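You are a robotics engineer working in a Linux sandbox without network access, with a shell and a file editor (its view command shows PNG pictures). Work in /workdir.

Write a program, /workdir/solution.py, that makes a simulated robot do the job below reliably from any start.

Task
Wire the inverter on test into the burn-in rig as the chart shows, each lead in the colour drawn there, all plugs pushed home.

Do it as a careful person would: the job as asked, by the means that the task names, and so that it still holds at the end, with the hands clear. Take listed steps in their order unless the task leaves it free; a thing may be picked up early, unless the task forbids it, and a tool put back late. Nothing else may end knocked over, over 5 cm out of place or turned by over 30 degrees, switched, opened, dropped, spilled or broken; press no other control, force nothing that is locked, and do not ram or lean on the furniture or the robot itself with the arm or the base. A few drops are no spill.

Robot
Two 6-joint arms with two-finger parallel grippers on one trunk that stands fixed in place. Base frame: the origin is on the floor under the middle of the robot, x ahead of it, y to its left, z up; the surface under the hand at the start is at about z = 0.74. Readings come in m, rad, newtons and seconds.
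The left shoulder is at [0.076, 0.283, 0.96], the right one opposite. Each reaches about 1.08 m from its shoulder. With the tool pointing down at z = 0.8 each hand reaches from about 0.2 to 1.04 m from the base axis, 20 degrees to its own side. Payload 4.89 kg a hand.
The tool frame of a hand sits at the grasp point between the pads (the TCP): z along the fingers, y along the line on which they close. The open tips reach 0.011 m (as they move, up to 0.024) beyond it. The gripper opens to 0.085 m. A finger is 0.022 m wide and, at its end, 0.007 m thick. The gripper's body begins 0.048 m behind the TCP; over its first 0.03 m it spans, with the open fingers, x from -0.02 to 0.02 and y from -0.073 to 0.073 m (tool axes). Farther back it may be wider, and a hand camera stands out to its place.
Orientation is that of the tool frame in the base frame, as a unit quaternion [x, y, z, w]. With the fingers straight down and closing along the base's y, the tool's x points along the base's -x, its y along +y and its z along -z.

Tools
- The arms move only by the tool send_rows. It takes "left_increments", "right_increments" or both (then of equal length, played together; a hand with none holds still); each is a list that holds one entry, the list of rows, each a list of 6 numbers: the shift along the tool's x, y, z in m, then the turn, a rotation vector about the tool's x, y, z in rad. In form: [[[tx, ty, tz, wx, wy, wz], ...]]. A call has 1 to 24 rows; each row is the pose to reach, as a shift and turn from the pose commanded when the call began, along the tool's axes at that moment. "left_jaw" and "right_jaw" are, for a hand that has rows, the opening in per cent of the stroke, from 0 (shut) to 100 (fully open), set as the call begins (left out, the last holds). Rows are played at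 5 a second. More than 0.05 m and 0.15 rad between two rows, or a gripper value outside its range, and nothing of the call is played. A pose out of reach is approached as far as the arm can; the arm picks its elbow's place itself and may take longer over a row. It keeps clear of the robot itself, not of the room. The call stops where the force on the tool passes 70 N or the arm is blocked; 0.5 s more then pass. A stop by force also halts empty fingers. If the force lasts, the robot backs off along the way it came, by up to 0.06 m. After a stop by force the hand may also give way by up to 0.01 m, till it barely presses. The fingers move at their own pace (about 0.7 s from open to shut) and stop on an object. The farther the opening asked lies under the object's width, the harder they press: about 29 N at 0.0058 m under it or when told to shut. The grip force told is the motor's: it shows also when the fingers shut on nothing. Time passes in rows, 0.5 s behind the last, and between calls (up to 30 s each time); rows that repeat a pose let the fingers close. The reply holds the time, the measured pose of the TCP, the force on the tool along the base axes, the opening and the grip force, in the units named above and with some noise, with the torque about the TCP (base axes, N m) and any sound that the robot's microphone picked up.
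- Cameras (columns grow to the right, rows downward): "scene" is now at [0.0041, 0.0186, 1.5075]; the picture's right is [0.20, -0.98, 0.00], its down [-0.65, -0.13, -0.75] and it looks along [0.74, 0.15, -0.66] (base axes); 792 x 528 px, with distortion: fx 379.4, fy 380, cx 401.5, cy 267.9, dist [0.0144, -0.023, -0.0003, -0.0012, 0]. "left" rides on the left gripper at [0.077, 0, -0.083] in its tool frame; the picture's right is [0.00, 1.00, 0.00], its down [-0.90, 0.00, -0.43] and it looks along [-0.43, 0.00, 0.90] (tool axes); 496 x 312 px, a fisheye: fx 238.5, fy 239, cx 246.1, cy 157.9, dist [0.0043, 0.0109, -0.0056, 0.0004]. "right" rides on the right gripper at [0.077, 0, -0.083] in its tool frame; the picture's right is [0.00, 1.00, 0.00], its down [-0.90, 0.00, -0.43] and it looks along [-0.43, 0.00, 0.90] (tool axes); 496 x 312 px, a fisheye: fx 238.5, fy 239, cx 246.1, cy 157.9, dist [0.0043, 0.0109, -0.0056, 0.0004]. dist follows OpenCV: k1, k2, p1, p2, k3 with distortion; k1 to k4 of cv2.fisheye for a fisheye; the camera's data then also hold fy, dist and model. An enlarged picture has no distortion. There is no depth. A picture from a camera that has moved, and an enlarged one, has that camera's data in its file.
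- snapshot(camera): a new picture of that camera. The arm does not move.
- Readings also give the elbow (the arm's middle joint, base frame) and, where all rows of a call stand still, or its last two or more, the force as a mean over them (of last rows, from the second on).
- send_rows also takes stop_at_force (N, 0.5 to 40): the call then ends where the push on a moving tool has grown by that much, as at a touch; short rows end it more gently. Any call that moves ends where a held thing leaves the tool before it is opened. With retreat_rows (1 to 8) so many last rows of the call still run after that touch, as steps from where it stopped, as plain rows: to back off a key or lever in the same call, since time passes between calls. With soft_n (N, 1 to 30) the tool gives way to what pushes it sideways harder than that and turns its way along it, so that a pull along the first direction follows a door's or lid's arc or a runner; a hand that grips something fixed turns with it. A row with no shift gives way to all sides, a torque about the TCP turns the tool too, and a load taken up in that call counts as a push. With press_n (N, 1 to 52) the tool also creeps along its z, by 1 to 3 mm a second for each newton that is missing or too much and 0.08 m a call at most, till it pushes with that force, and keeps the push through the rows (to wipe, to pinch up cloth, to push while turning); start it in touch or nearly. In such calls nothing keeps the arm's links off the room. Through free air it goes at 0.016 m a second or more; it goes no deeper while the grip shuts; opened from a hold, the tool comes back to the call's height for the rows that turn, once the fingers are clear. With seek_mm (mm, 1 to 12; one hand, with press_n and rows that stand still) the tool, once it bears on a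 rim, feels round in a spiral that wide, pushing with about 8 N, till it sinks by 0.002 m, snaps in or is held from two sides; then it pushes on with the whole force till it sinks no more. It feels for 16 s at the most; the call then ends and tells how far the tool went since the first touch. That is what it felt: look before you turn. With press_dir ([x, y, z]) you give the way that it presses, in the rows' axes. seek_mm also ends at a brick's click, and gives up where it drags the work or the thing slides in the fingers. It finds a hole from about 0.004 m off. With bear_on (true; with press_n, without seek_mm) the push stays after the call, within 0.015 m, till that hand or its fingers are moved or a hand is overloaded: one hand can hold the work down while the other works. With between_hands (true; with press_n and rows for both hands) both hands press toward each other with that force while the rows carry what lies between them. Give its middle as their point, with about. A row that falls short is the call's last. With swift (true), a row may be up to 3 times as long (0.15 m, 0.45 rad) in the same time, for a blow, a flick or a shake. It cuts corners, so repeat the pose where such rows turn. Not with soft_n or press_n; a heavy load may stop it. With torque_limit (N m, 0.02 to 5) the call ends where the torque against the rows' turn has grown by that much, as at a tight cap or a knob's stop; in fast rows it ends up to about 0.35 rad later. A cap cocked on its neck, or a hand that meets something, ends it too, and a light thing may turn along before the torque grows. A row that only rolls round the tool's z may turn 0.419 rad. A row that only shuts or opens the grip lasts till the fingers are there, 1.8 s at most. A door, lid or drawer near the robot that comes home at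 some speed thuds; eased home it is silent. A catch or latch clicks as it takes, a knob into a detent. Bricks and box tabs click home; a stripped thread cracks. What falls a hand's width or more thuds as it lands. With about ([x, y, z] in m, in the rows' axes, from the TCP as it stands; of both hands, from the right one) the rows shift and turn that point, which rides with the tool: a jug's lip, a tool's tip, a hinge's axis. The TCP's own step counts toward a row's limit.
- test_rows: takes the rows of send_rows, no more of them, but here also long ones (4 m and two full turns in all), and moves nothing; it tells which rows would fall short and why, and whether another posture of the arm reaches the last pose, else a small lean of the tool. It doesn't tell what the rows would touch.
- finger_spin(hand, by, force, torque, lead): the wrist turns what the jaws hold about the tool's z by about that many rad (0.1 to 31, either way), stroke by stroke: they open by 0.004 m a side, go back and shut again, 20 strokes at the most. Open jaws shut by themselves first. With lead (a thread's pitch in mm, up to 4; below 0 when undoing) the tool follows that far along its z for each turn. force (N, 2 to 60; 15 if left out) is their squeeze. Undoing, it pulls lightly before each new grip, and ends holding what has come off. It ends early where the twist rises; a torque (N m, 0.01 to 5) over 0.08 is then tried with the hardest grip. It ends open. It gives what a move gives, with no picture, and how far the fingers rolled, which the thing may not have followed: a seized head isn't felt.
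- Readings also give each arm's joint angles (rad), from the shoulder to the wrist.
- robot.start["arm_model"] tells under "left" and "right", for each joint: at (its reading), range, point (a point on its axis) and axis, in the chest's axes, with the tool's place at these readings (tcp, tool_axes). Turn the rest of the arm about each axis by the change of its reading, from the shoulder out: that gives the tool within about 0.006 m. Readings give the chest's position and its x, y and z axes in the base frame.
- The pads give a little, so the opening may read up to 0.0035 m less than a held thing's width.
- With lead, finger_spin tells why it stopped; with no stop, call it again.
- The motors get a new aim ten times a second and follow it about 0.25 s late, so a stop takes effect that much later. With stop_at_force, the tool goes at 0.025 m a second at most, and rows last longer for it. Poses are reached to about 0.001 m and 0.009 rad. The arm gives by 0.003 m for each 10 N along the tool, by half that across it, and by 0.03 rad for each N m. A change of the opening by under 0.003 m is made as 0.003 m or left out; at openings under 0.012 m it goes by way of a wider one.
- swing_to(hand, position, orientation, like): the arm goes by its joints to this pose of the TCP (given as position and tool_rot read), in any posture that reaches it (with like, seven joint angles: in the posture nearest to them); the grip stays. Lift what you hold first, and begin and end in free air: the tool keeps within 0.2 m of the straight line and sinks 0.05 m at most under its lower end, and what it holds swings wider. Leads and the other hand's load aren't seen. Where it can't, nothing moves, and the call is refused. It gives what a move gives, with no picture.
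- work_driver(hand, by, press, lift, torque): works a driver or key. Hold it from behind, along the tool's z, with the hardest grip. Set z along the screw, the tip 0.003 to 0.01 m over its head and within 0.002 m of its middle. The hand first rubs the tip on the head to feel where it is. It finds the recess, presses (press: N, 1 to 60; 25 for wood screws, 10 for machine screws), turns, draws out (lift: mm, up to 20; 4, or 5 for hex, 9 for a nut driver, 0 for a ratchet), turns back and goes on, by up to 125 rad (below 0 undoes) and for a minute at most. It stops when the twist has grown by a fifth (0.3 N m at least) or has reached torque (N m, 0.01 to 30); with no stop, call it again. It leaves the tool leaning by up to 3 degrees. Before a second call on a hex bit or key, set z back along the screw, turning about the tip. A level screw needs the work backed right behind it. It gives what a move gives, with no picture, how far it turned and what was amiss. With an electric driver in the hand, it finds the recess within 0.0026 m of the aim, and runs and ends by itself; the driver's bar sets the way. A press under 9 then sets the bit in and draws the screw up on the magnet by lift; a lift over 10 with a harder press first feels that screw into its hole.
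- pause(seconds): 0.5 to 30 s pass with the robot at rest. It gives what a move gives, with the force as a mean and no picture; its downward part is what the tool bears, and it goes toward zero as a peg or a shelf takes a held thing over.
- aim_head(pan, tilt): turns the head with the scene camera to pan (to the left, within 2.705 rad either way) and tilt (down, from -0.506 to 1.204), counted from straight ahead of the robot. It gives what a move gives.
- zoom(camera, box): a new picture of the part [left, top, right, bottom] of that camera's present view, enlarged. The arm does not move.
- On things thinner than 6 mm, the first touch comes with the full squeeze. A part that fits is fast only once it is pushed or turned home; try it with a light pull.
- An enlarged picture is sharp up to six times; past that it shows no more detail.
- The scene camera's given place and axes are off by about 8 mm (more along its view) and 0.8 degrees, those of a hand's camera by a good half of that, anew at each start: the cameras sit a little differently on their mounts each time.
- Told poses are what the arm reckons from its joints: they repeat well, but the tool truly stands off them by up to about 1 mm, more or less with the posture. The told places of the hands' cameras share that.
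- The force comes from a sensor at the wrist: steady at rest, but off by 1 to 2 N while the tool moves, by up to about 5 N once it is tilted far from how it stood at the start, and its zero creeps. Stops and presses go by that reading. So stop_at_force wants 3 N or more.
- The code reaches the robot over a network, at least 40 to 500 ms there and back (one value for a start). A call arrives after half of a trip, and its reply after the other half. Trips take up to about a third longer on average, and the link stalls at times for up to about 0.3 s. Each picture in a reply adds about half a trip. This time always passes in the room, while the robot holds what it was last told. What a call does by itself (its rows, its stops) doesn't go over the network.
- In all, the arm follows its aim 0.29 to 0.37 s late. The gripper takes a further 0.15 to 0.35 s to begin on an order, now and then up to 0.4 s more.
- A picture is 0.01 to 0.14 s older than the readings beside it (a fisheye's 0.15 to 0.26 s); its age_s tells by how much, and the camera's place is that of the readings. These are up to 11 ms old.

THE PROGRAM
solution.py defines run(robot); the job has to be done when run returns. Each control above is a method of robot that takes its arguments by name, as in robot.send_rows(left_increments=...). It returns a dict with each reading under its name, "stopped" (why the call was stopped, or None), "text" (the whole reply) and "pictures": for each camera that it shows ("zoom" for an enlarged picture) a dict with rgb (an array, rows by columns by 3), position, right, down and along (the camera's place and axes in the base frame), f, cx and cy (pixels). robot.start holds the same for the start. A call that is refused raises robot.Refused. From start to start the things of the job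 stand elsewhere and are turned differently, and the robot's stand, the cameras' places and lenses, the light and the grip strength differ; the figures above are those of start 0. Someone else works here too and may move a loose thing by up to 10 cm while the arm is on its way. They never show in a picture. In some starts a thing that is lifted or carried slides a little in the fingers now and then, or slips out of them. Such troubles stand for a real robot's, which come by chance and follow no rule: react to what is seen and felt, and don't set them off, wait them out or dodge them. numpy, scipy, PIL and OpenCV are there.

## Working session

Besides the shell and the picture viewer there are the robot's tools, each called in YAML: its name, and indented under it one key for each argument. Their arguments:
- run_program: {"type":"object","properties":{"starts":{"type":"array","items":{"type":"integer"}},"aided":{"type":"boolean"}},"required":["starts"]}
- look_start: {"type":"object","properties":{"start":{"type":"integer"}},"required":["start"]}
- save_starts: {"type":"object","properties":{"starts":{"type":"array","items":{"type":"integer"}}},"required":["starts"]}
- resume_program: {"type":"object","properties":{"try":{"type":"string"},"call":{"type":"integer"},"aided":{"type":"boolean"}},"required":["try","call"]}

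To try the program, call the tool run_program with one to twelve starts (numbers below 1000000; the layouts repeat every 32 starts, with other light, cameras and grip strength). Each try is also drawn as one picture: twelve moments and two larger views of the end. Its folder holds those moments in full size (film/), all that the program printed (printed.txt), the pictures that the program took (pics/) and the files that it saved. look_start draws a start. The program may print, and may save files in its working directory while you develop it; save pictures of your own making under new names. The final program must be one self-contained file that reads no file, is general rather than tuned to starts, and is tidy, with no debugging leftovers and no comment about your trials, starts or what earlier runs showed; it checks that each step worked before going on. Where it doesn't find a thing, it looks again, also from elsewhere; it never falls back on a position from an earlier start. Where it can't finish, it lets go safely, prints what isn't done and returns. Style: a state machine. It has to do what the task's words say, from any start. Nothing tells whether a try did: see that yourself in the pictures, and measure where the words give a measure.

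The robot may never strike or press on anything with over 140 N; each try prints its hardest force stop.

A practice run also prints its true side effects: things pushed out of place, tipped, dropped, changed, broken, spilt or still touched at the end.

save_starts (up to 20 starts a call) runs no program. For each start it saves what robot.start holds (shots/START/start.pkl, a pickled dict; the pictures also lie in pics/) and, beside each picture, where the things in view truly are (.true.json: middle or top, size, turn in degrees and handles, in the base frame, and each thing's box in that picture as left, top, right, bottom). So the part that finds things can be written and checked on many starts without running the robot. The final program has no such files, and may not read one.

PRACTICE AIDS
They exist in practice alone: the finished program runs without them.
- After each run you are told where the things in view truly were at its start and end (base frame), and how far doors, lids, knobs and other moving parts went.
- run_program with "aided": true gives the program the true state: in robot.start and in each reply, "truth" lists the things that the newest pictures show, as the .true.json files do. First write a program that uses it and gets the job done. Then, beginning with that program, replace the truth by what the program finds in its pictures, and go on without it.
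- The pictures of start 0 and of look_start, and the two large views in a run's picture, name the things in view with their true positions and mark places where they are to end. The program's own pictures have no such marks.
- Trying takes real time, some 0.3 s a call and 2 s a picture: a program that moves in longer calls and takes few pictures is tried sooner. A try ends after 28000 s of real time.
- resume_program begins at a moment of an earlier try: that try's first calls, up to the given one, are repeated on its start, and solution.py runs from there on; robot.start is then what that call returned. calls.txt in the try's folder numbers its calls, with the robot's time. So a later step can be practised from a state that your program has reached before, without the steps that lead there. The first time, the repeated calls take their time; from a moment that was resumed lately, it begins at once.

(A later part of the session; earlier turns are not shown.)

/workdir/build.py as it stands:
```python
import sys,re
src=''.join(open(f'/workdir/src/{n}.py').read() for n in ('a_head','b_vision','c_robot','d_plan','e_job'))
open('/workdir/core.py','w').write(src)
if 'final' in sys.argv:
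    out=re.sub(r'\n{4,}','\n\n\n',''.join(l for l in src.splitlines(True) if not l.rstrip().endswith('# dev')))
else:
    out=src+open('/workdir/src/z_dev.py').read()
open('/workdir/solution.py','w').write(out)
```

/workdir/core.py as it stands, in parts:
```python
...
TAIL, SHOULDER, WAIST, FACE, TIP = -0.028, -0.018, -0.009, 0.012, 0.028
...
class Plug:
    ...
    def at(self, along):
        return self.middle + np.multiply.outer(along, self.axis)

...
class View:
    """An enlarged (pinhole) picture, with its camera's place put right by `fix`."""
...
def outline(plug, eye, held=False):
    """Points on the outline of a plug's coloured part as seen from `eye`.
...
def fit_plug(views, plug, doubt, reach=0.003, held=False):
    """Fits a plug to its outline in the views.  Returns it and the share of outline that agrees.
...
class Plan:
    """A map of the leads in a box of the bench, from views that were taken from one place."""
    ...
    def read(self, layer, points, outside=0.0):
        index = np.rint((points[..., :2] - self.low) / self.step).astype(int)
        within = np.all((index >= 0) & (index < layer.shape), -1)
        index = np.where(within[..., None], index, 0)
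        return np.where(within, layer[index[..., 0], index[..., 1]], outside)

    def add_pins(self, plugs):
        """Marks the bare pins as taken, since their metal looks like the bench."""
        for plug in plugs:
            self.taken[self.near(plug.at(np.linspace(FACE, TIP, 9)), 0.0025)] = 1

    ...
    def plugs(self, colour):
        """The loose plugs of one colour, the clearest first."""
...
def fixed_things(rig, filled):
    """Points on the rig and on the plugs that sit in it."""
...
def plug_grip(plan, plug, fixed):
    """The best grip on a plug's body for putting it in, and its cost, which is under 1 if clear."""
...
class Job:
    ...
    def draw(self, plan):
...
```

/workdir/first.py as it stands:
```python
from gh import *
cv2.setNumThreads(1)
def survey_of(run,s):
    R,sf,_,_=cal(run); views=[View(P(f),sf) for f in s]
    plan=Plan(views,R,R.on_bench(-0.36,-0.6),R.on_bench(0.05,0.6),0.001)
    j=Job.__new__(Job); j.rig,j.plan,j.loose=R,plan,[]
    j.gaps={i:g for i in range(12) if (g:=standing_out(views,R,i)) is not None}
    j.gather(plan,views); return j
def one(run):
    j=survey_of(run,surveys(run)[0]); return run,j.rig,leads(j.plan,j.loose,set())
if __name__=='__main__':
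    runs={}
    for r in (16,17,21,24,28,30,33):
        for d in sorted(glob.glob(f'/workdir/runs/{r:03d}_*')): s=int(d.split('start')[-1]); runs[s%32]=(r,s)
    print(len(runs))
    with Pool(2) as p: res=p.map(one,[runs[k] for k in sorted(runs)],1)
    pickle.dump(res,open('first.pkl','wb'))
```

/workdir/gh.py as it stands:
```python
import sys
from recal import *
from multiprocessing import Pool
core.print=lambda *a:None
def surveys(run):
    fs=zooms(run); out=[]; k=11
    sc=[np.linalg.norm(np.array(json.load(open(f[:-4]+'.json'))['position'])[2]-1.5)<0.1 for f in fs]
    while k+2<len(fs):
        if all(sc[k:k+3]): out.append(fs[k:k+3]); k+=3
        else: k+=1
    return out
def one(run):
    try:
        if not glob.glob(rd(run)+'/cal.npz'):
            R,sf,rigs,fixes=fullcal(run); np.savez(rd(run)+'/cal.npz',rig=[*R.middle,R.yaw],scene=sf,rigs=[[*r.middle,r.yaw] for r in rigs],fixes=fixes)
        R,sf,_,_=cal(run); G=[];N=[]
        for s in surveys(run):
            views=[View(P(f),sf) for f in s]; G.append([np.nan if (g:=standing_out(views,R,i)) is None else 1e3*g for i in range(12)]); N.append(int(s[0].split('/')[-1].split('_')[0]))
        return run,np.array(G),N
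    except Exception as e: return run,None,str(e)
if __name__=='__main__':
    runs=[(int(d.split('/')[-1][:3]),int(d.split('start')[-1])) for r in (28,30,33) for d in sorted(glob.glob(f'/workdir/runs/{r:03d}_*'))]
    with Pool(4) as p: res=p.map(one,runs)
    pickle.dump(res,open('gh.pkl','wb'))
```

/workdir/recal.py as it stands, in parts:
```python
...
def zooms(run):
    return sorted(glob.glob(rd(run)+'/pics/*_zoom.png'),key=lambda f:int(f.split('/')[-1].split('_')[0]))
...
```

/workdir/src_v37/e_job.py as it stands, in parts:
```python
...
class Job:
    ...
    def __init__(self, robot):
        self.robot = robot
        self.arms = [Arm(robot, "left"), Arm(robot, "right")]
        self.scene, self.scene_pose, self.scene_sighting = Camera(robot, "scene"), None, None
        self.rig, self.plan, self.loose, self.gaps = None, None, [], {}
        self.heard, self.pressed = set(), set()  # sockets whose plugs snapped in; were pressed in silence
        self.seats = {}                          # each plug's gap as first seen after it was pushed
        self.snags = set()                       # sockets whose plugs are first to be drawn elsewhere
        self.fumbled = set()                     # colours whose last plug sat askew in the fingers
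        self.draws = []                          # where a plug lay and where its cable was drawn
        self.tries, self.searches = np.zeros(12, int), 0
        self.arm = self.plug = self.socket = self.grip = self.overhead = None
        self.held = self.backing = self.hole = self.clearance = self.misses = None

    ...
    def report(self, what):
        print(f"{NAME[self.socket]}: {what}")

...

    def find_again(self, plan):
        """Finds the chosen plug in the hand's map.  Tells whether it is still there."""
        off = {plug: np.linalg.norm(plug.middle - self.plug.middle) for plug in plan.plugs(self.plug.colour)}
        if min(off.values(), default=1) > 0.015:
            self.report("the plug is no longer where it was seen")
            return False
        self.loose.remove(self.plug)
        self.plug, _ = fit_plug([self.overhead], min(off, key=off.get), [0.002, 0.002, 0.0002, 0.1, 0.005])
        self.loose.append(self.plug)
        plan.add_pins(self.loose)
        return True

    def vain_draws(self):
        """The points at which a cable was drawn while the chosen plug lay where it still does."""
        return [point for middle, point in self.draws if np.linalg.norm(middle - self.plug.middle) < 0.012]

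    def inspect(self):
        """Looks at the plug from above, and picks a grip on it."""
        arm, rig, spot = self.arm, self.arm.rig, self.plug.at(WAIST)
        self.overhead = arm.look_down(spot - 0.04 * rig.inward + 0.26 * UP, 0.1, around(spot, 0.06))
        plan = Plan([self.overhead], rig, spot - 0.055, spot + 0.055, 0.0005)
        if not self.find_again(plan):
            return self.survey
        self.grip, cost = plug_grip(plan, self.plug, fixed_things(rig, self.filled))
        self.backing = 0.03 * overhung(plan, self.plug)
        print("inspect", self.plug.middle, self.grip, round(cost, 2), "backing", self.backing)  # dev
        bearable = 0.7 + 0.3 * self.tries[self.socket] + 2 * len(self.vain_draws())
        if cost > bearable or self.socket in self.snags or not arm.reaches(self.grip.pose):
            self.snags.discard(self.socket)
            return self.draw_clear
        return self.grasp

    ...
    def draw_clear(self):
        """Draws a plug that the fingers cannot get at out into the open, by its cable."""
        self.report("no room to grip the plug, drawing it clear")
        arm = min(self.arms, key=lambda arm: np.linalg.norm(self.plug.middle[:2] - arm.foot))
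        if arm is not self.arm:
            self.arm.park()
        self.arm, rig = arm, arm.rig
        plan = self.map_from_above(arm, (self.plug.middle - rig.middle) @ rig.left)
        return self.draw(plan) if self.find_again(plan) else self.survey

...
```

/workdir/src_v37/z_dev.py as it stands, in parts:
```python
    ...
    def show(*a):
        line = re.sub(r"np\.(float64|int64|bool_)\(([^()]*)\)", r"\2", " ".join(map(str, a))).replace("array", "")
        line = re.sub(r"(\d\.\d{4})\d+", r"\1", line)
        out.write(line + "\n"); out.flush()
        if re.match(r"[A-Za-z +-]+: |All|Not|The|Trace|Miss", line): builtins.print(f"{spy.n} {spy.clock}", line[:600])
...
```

View /workdir/v/a.png

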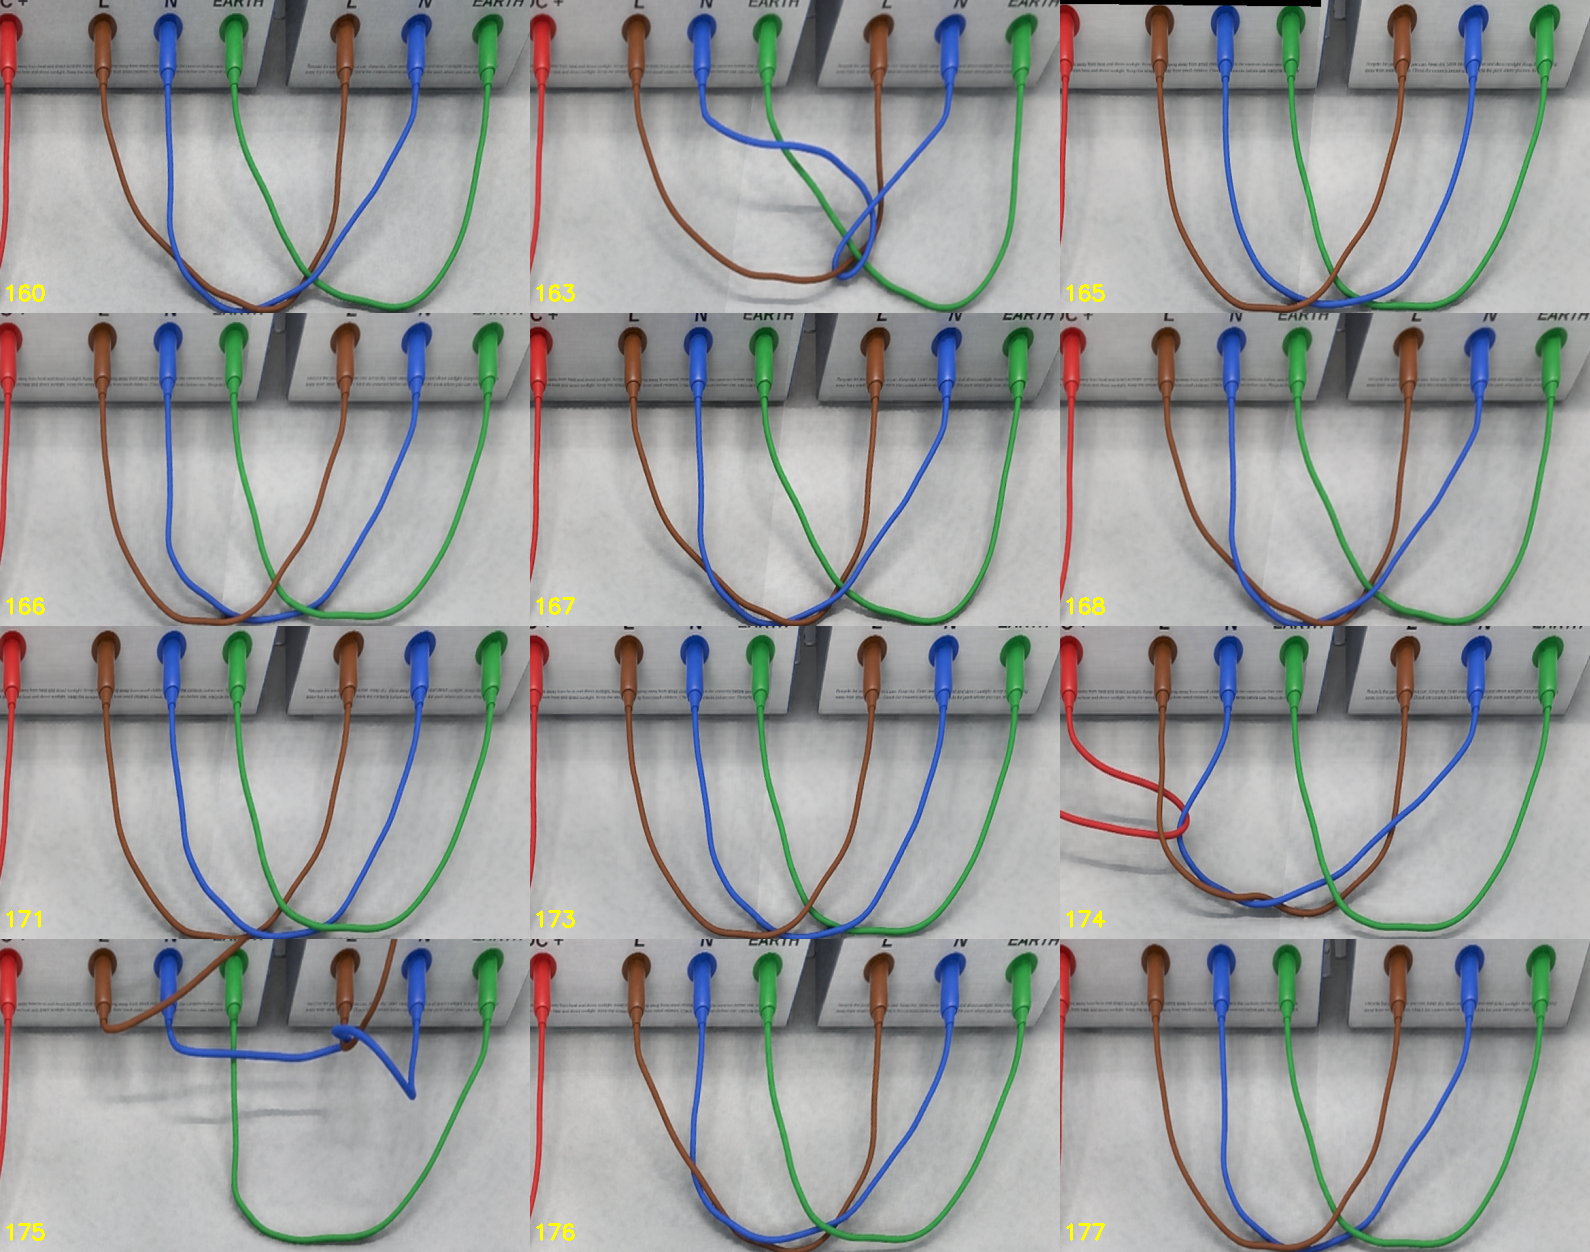

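View /workdir/runs/037_start175/film.png

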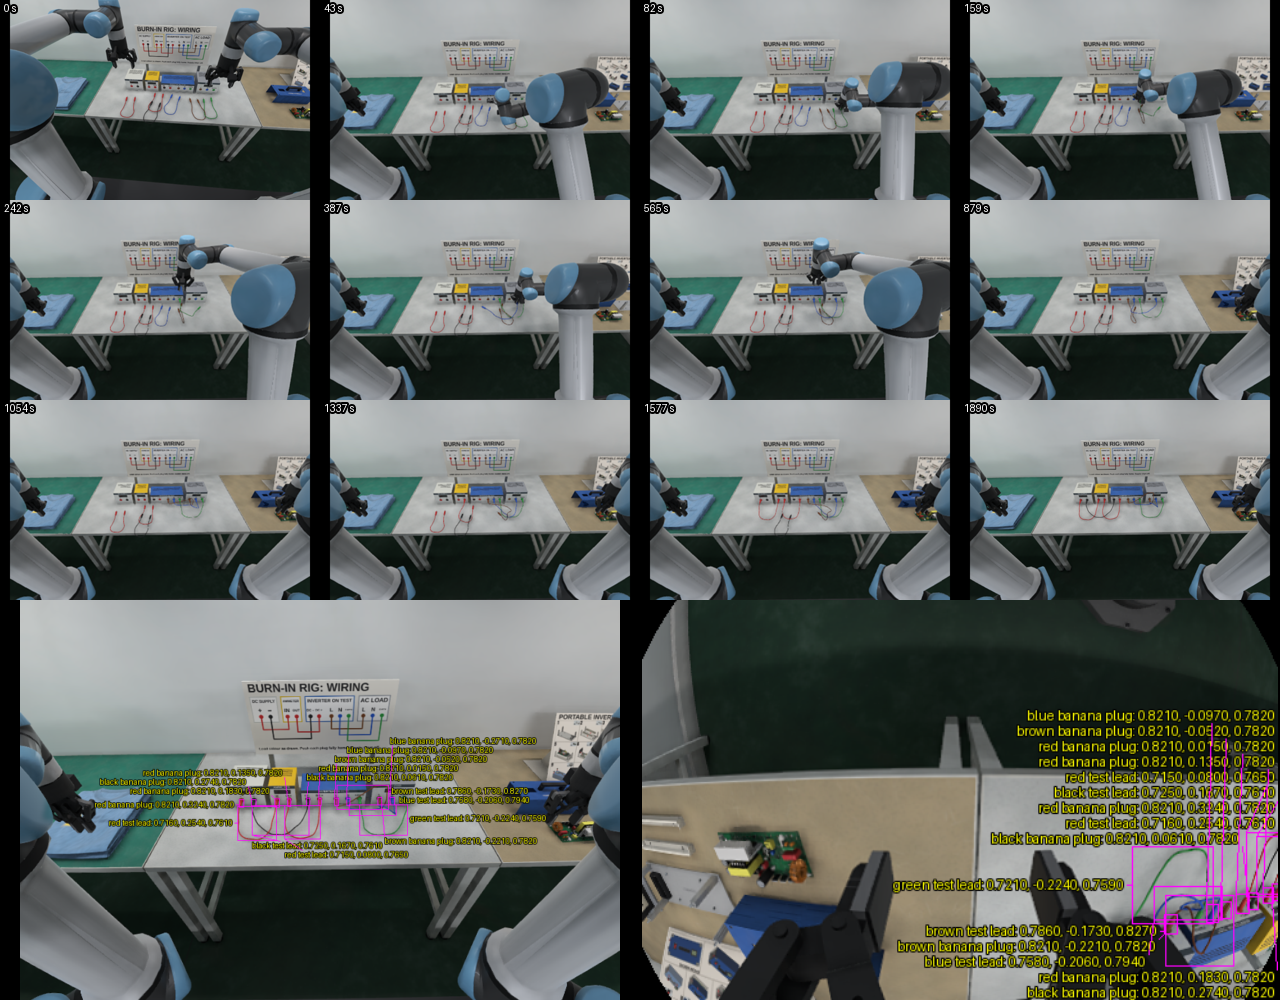

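```bash
cd /workdir && cat > t163b.py <<'E'
from first import *
run=(37,163)
R,sf,rigs,fixes=cal(run); S=surveys(run); fs=zooms(run)
print([s[0].split('/')[-1][:3] for s in S])
for s in S[-6:-1]:
    j=survey_of(run,s)
    f=fs[fs.index(s[2])+1]; v=View(P(f),fixes[0]); p=j.loose[0]
    q,a=fit_plug([v],p,[0.004,0.004,0.0002,0.15,0.005],0.005)
    q2,a2=fit_plug([v],q,[0.002,0.002,0.0002,0.1,0.005])
    print(p.middle,np.degrees(p.yaw),q.middle,np.degrees(q.yaw),a,a2)
spot=p.at(WAIST); plan=Plan([v],rigs[0],spot-0.055,spot+0.055,0.0005)
print(plug_grip(plan,q2,fixed_things(rigs[0],set(j.gaps))))
show([draw(v,q2)])
E
python t163b.py; grep -n zoom runs/037_start163/calls.txt | tail -80 | head -30
```

```text
['049', '089', '125', '160', '194', '229', '262', '297', '315', '346', '376', '409', '439', '446', '454', '461', '468', '475', '482', '490', '497', '504', '511', '518', '526', '533', '540', '547', '554']
[0.6619 0.1433 0.7469] -16.219363938512977 [0.6625 0.1441 0.7469] -16.42432136117311 0.7241379310344828 0.7241379310344828
[0.6618 0.1433 0.7469] -16.2424007772698 [0.662  0.1439 0.7469] -16.525914296460652 0.7241379310344828 0.7241379310344828
[0.6618 0.1433 0.7469] -16.250445824036127 [0.6622 0.1442 0.7469] -16.43893553328447 0.7241379310344828 0.7241379310344828
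[0.6618 0.1433 0.7469] -16.277188628468934 [0.6621 0.1442 0.7469] -16.480825673237597 0.7241379310344828 0.7241379310344828
[0.6619 0.1433 0.7469] -16.36148999160919 [0.6621 0.1441 0.7469] -16.478506168024126 0.7241379310344828 0.7241379310344828
(Grip(point=array([0.6535, 0.1467, 0.7469]), yaw=np.float64(-0.28759154809206466), tilt=0.25, opening=0.022, entry=None), np.float64(13.719999999999999))
316:316 806.1 s zoom
330:330 858.5 s zoom
331:331 859.0 s zoom
332:332 859.4 s zoom
335:335 867.7 s zoom
338:338 872.0 s zoom
344:344 886.8 s zoom
361:361 940.8 s zoom
362:362 941.2 s zoom
363:363 941.6 s zoom
366:366 948.7 s zoom
369:369 953.3 s zoom
376:376 974.8 s zoom
390:390 1027.8 s zoom
391:391 1028.2 s zoom
392:392 1028.6 s zoom
395:395 1035.5 s zoom
397:397 1039.4 s zoom
398:398 1039.9 s zoom
399:399 1040.3 s zoom
402:402 1047.9 s zoom
404:404 1052.6 s zoom
405:405 1053.0 s zoom
406:406 1053.5 s zoom
409:409 1060.5 s zoom
411:411 1064.4 s zoom
412:412 1064.8 s zoom
413:413 1065.3 s zoom
416:416 1072.0 s zoom
418:418 1075.9 s zoom
```

```bash
cd /workdir && python - <<'E'
p='src/e_job.py'; s=open(p).read()
old=s[s.index("    def find_again(self, plan):"):s.index("    def vain_draws(self):")]
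new='''    def find_again(self, plan):
        """Finds the chosen plug in the hand's view.  Tells whether it is still there.

        A plug with a cable lying along it is missing from the map, but still shows its outline.
        """
        off = {plug: np.linalg.norm(plug.middle - self.plug.middle) for plug in plan.plugs(self.plug.colour)}
        mapped = min(off.values(), default=1) < 0.015
        plug, agreement = fit_plug([self.overhead], min(off, key=off.get) if mapped else self.plug,
                                   [0.002, 0.002, 0.0002, 0.1, 0.005])
        if not mapped and agreement < 0.45:
            return False
        self.loose.remove(self.plug)
        self.loose.append(plug)
        self.plug = plug
        plan.add_pins(self.loose)
        return True

    def miss(self):
        """Surveys anew.  If that showed the plug at the same place again, draws it into view."""
        self.report("the hand's camera does not find the plug where it was seen")
        again = any(np.linalg.norm(self.plug.middle - middle) < 0.01 for middle in self.unseen)
        self.unseen.append(self.plug.middle)
        return self.draw(self.plan) if again else self.survey

'''
s=s.replace(old,new)
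s=s.replace('''        if not self.find_again(plan):
            return self.survey
''','''        if not self.find_again(plan):
            return self.miss
''')
s=s.replace("return self.draw(plan) if self.find_again(plan) else self.survey","return self.draw(plan) if self.find_again(plan) else self.miss")
s=s.replace('''        self.draws = []                          # where a plug lay and where its cable was drawn
''','''        self.draws = []                          # where a plug lay and where its cable was drawn
        self.unseen = []                         # where a hand's camera did not find a plug
''')
open(p,'w').write(s)
E
python build.py; grep -h "no longer" runs/0{24,28,30,33,36,37}_*/printed.txt | wc -l; grep -c "no longer" runs/0{24,28,30,33,36,37}_*/printed.txt | grep -v ":0"; sed -n 386,400p runs/037_start163/calls.txt; cat resume.txt first.txt silent.txt seats.txt stop.txt
```

```text
16
runs/037_start163/printed.txt:16
386 992.2 s send_rows
387 994.1 s send_rows
388 1000.7 s send_rows
389 1027.5 s send_rows
390 1027.8 s zoom
391 1028.2 s zoom
392 1028.6 s zoom
393 1034.0 s send_rows
394 1035.2 s pause
395 1035.5 s zoom
396 1039.2 s send_rows
397 1039.4 s zoom
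398 1039.9 s zoom
399 1040.3 s zoom
400 1046.4 s send_rows
/workdir/runs/033_start123
survey
{}
5000
```

```bash
cd /workdir && echo -n /workdir/runs/037_start163 > resume.txt && ls runs/037_start163
```

```text
cal.npz
calls.txt
film
film.png
pics
printed.txt
solution.py
```

resume_program:
  try: "037_start163"
  call: 389

```text
start 163: the program ran to its end; ended at 1247 s after 81 calls; force stops 0; side effects: none; picture: runs/038_start163/film.png
truly, at the start (base frame, m): red test lead middle [0.601, 0.242, 0.743]; red banana plug middle [0.693, 0.31, 0.746], turned -71.0 degrees; red banana plug middle [0.715, 0.25, 0.746], turned -72.0 degrees; black test lead middle [0.546, 0.149, 0.743]; black banana plug middle [0.661, 0.141, 0.746], turned -104.0 degrees; black banana plug middle [0.641, 0.1, 0.746], turned -103.0 degrees; red test lead middle [0.616, -0.004, 0.743]; red banana plug middle [0.714, 0.056, 0.746], turned -75.0 degrees; red banana plug middle [0.731, -0.006, 0.746], turned -75.0 degrees; brown test lead middle [0.558, -0.184, 0.744]; brown banana plug middle [0.669, -0.207, 0.746], turned -117.0 degrees; brown banana plug middle [0.642, -0.263, 0.746], turned -120.0 degrees; blue test lead middle [0.576, -0.107, 0.744]; blue banana plug middle [0.681, -0.059, 0.746], turned -80.0 degrees; blue banana plug middle [0.689, -0.123, 0.746], turned -84.0 degrees; green test lead middle [0.544, -0.398, 0.743]
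truly, at the end (base frame, m): red test lead middle [0.666, 0.204, 0.761]; red banana plug middle [0.771, 0.274, 0.782], turned -90.0 degrees; red banana plug middle [0.771, 0.133, 0.782], turned -90.0 degrees; black test lead middle [0.674, 0.117, 0.765]; black banana plug middle [0.771, 0.224, 0.782], turned -90.0 degrees; black banana plug middle [0.771, 0.011, 0.782], turned -90.0 degrees; red test lead middle [0.664, 0.024, 0.761]; red banana plug middle [0.771, 0.085, 0.782], turned -90.0 degrees; red banana plug middle [0.771, -0.035, 0.782], turned -90.0 degrees; brown test lead middle [0.675, -0.203, 0.762]; brown banana plug middle [0.771, -0.101, 0.782], turned -90.0 degrees; brown banana plug middle [0.771, -0.271, 0.782], turned -90.0 degrees; blue test lead middle [0.694, -0.247, 0.769]; blue banana plug middle [0.771, -0.147, 0.782], turned -90.0 degrees; blue banana plug middle [0.771, -0.321, 0.782], turned -91.0 degrees; green test lead middle [0.675, -0.302, 0.76]
7 1037.7 supply -: no room to grip the plug, drawing it clear
10 1040.9 supply -: the hand's camera does not find the plug where it was seen
17 1052.7 supply -: no room to grip the plug, drawing it clear
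20 1055.9 supply -: the hand's camera does not find the plug where it was seen
34 1111.1 supply -: no room to grip the plug, drawing it clear
79 1245.5 All six leads are in.
gaps [0.6, 0.9, 0.7, 0.9, 0.6, 0.7, 0.7, 0.6, 0.7, 0.7, 0.3, 0.8] real 191
```

```bash
cd /workdir && python build.py final && python lint.py && cp solution.py final_g.py && rm -rf src_v39 && cp -r src src_v39 && wc -l solution.py
```

```text
lint done 1579
1579 solution.py
```

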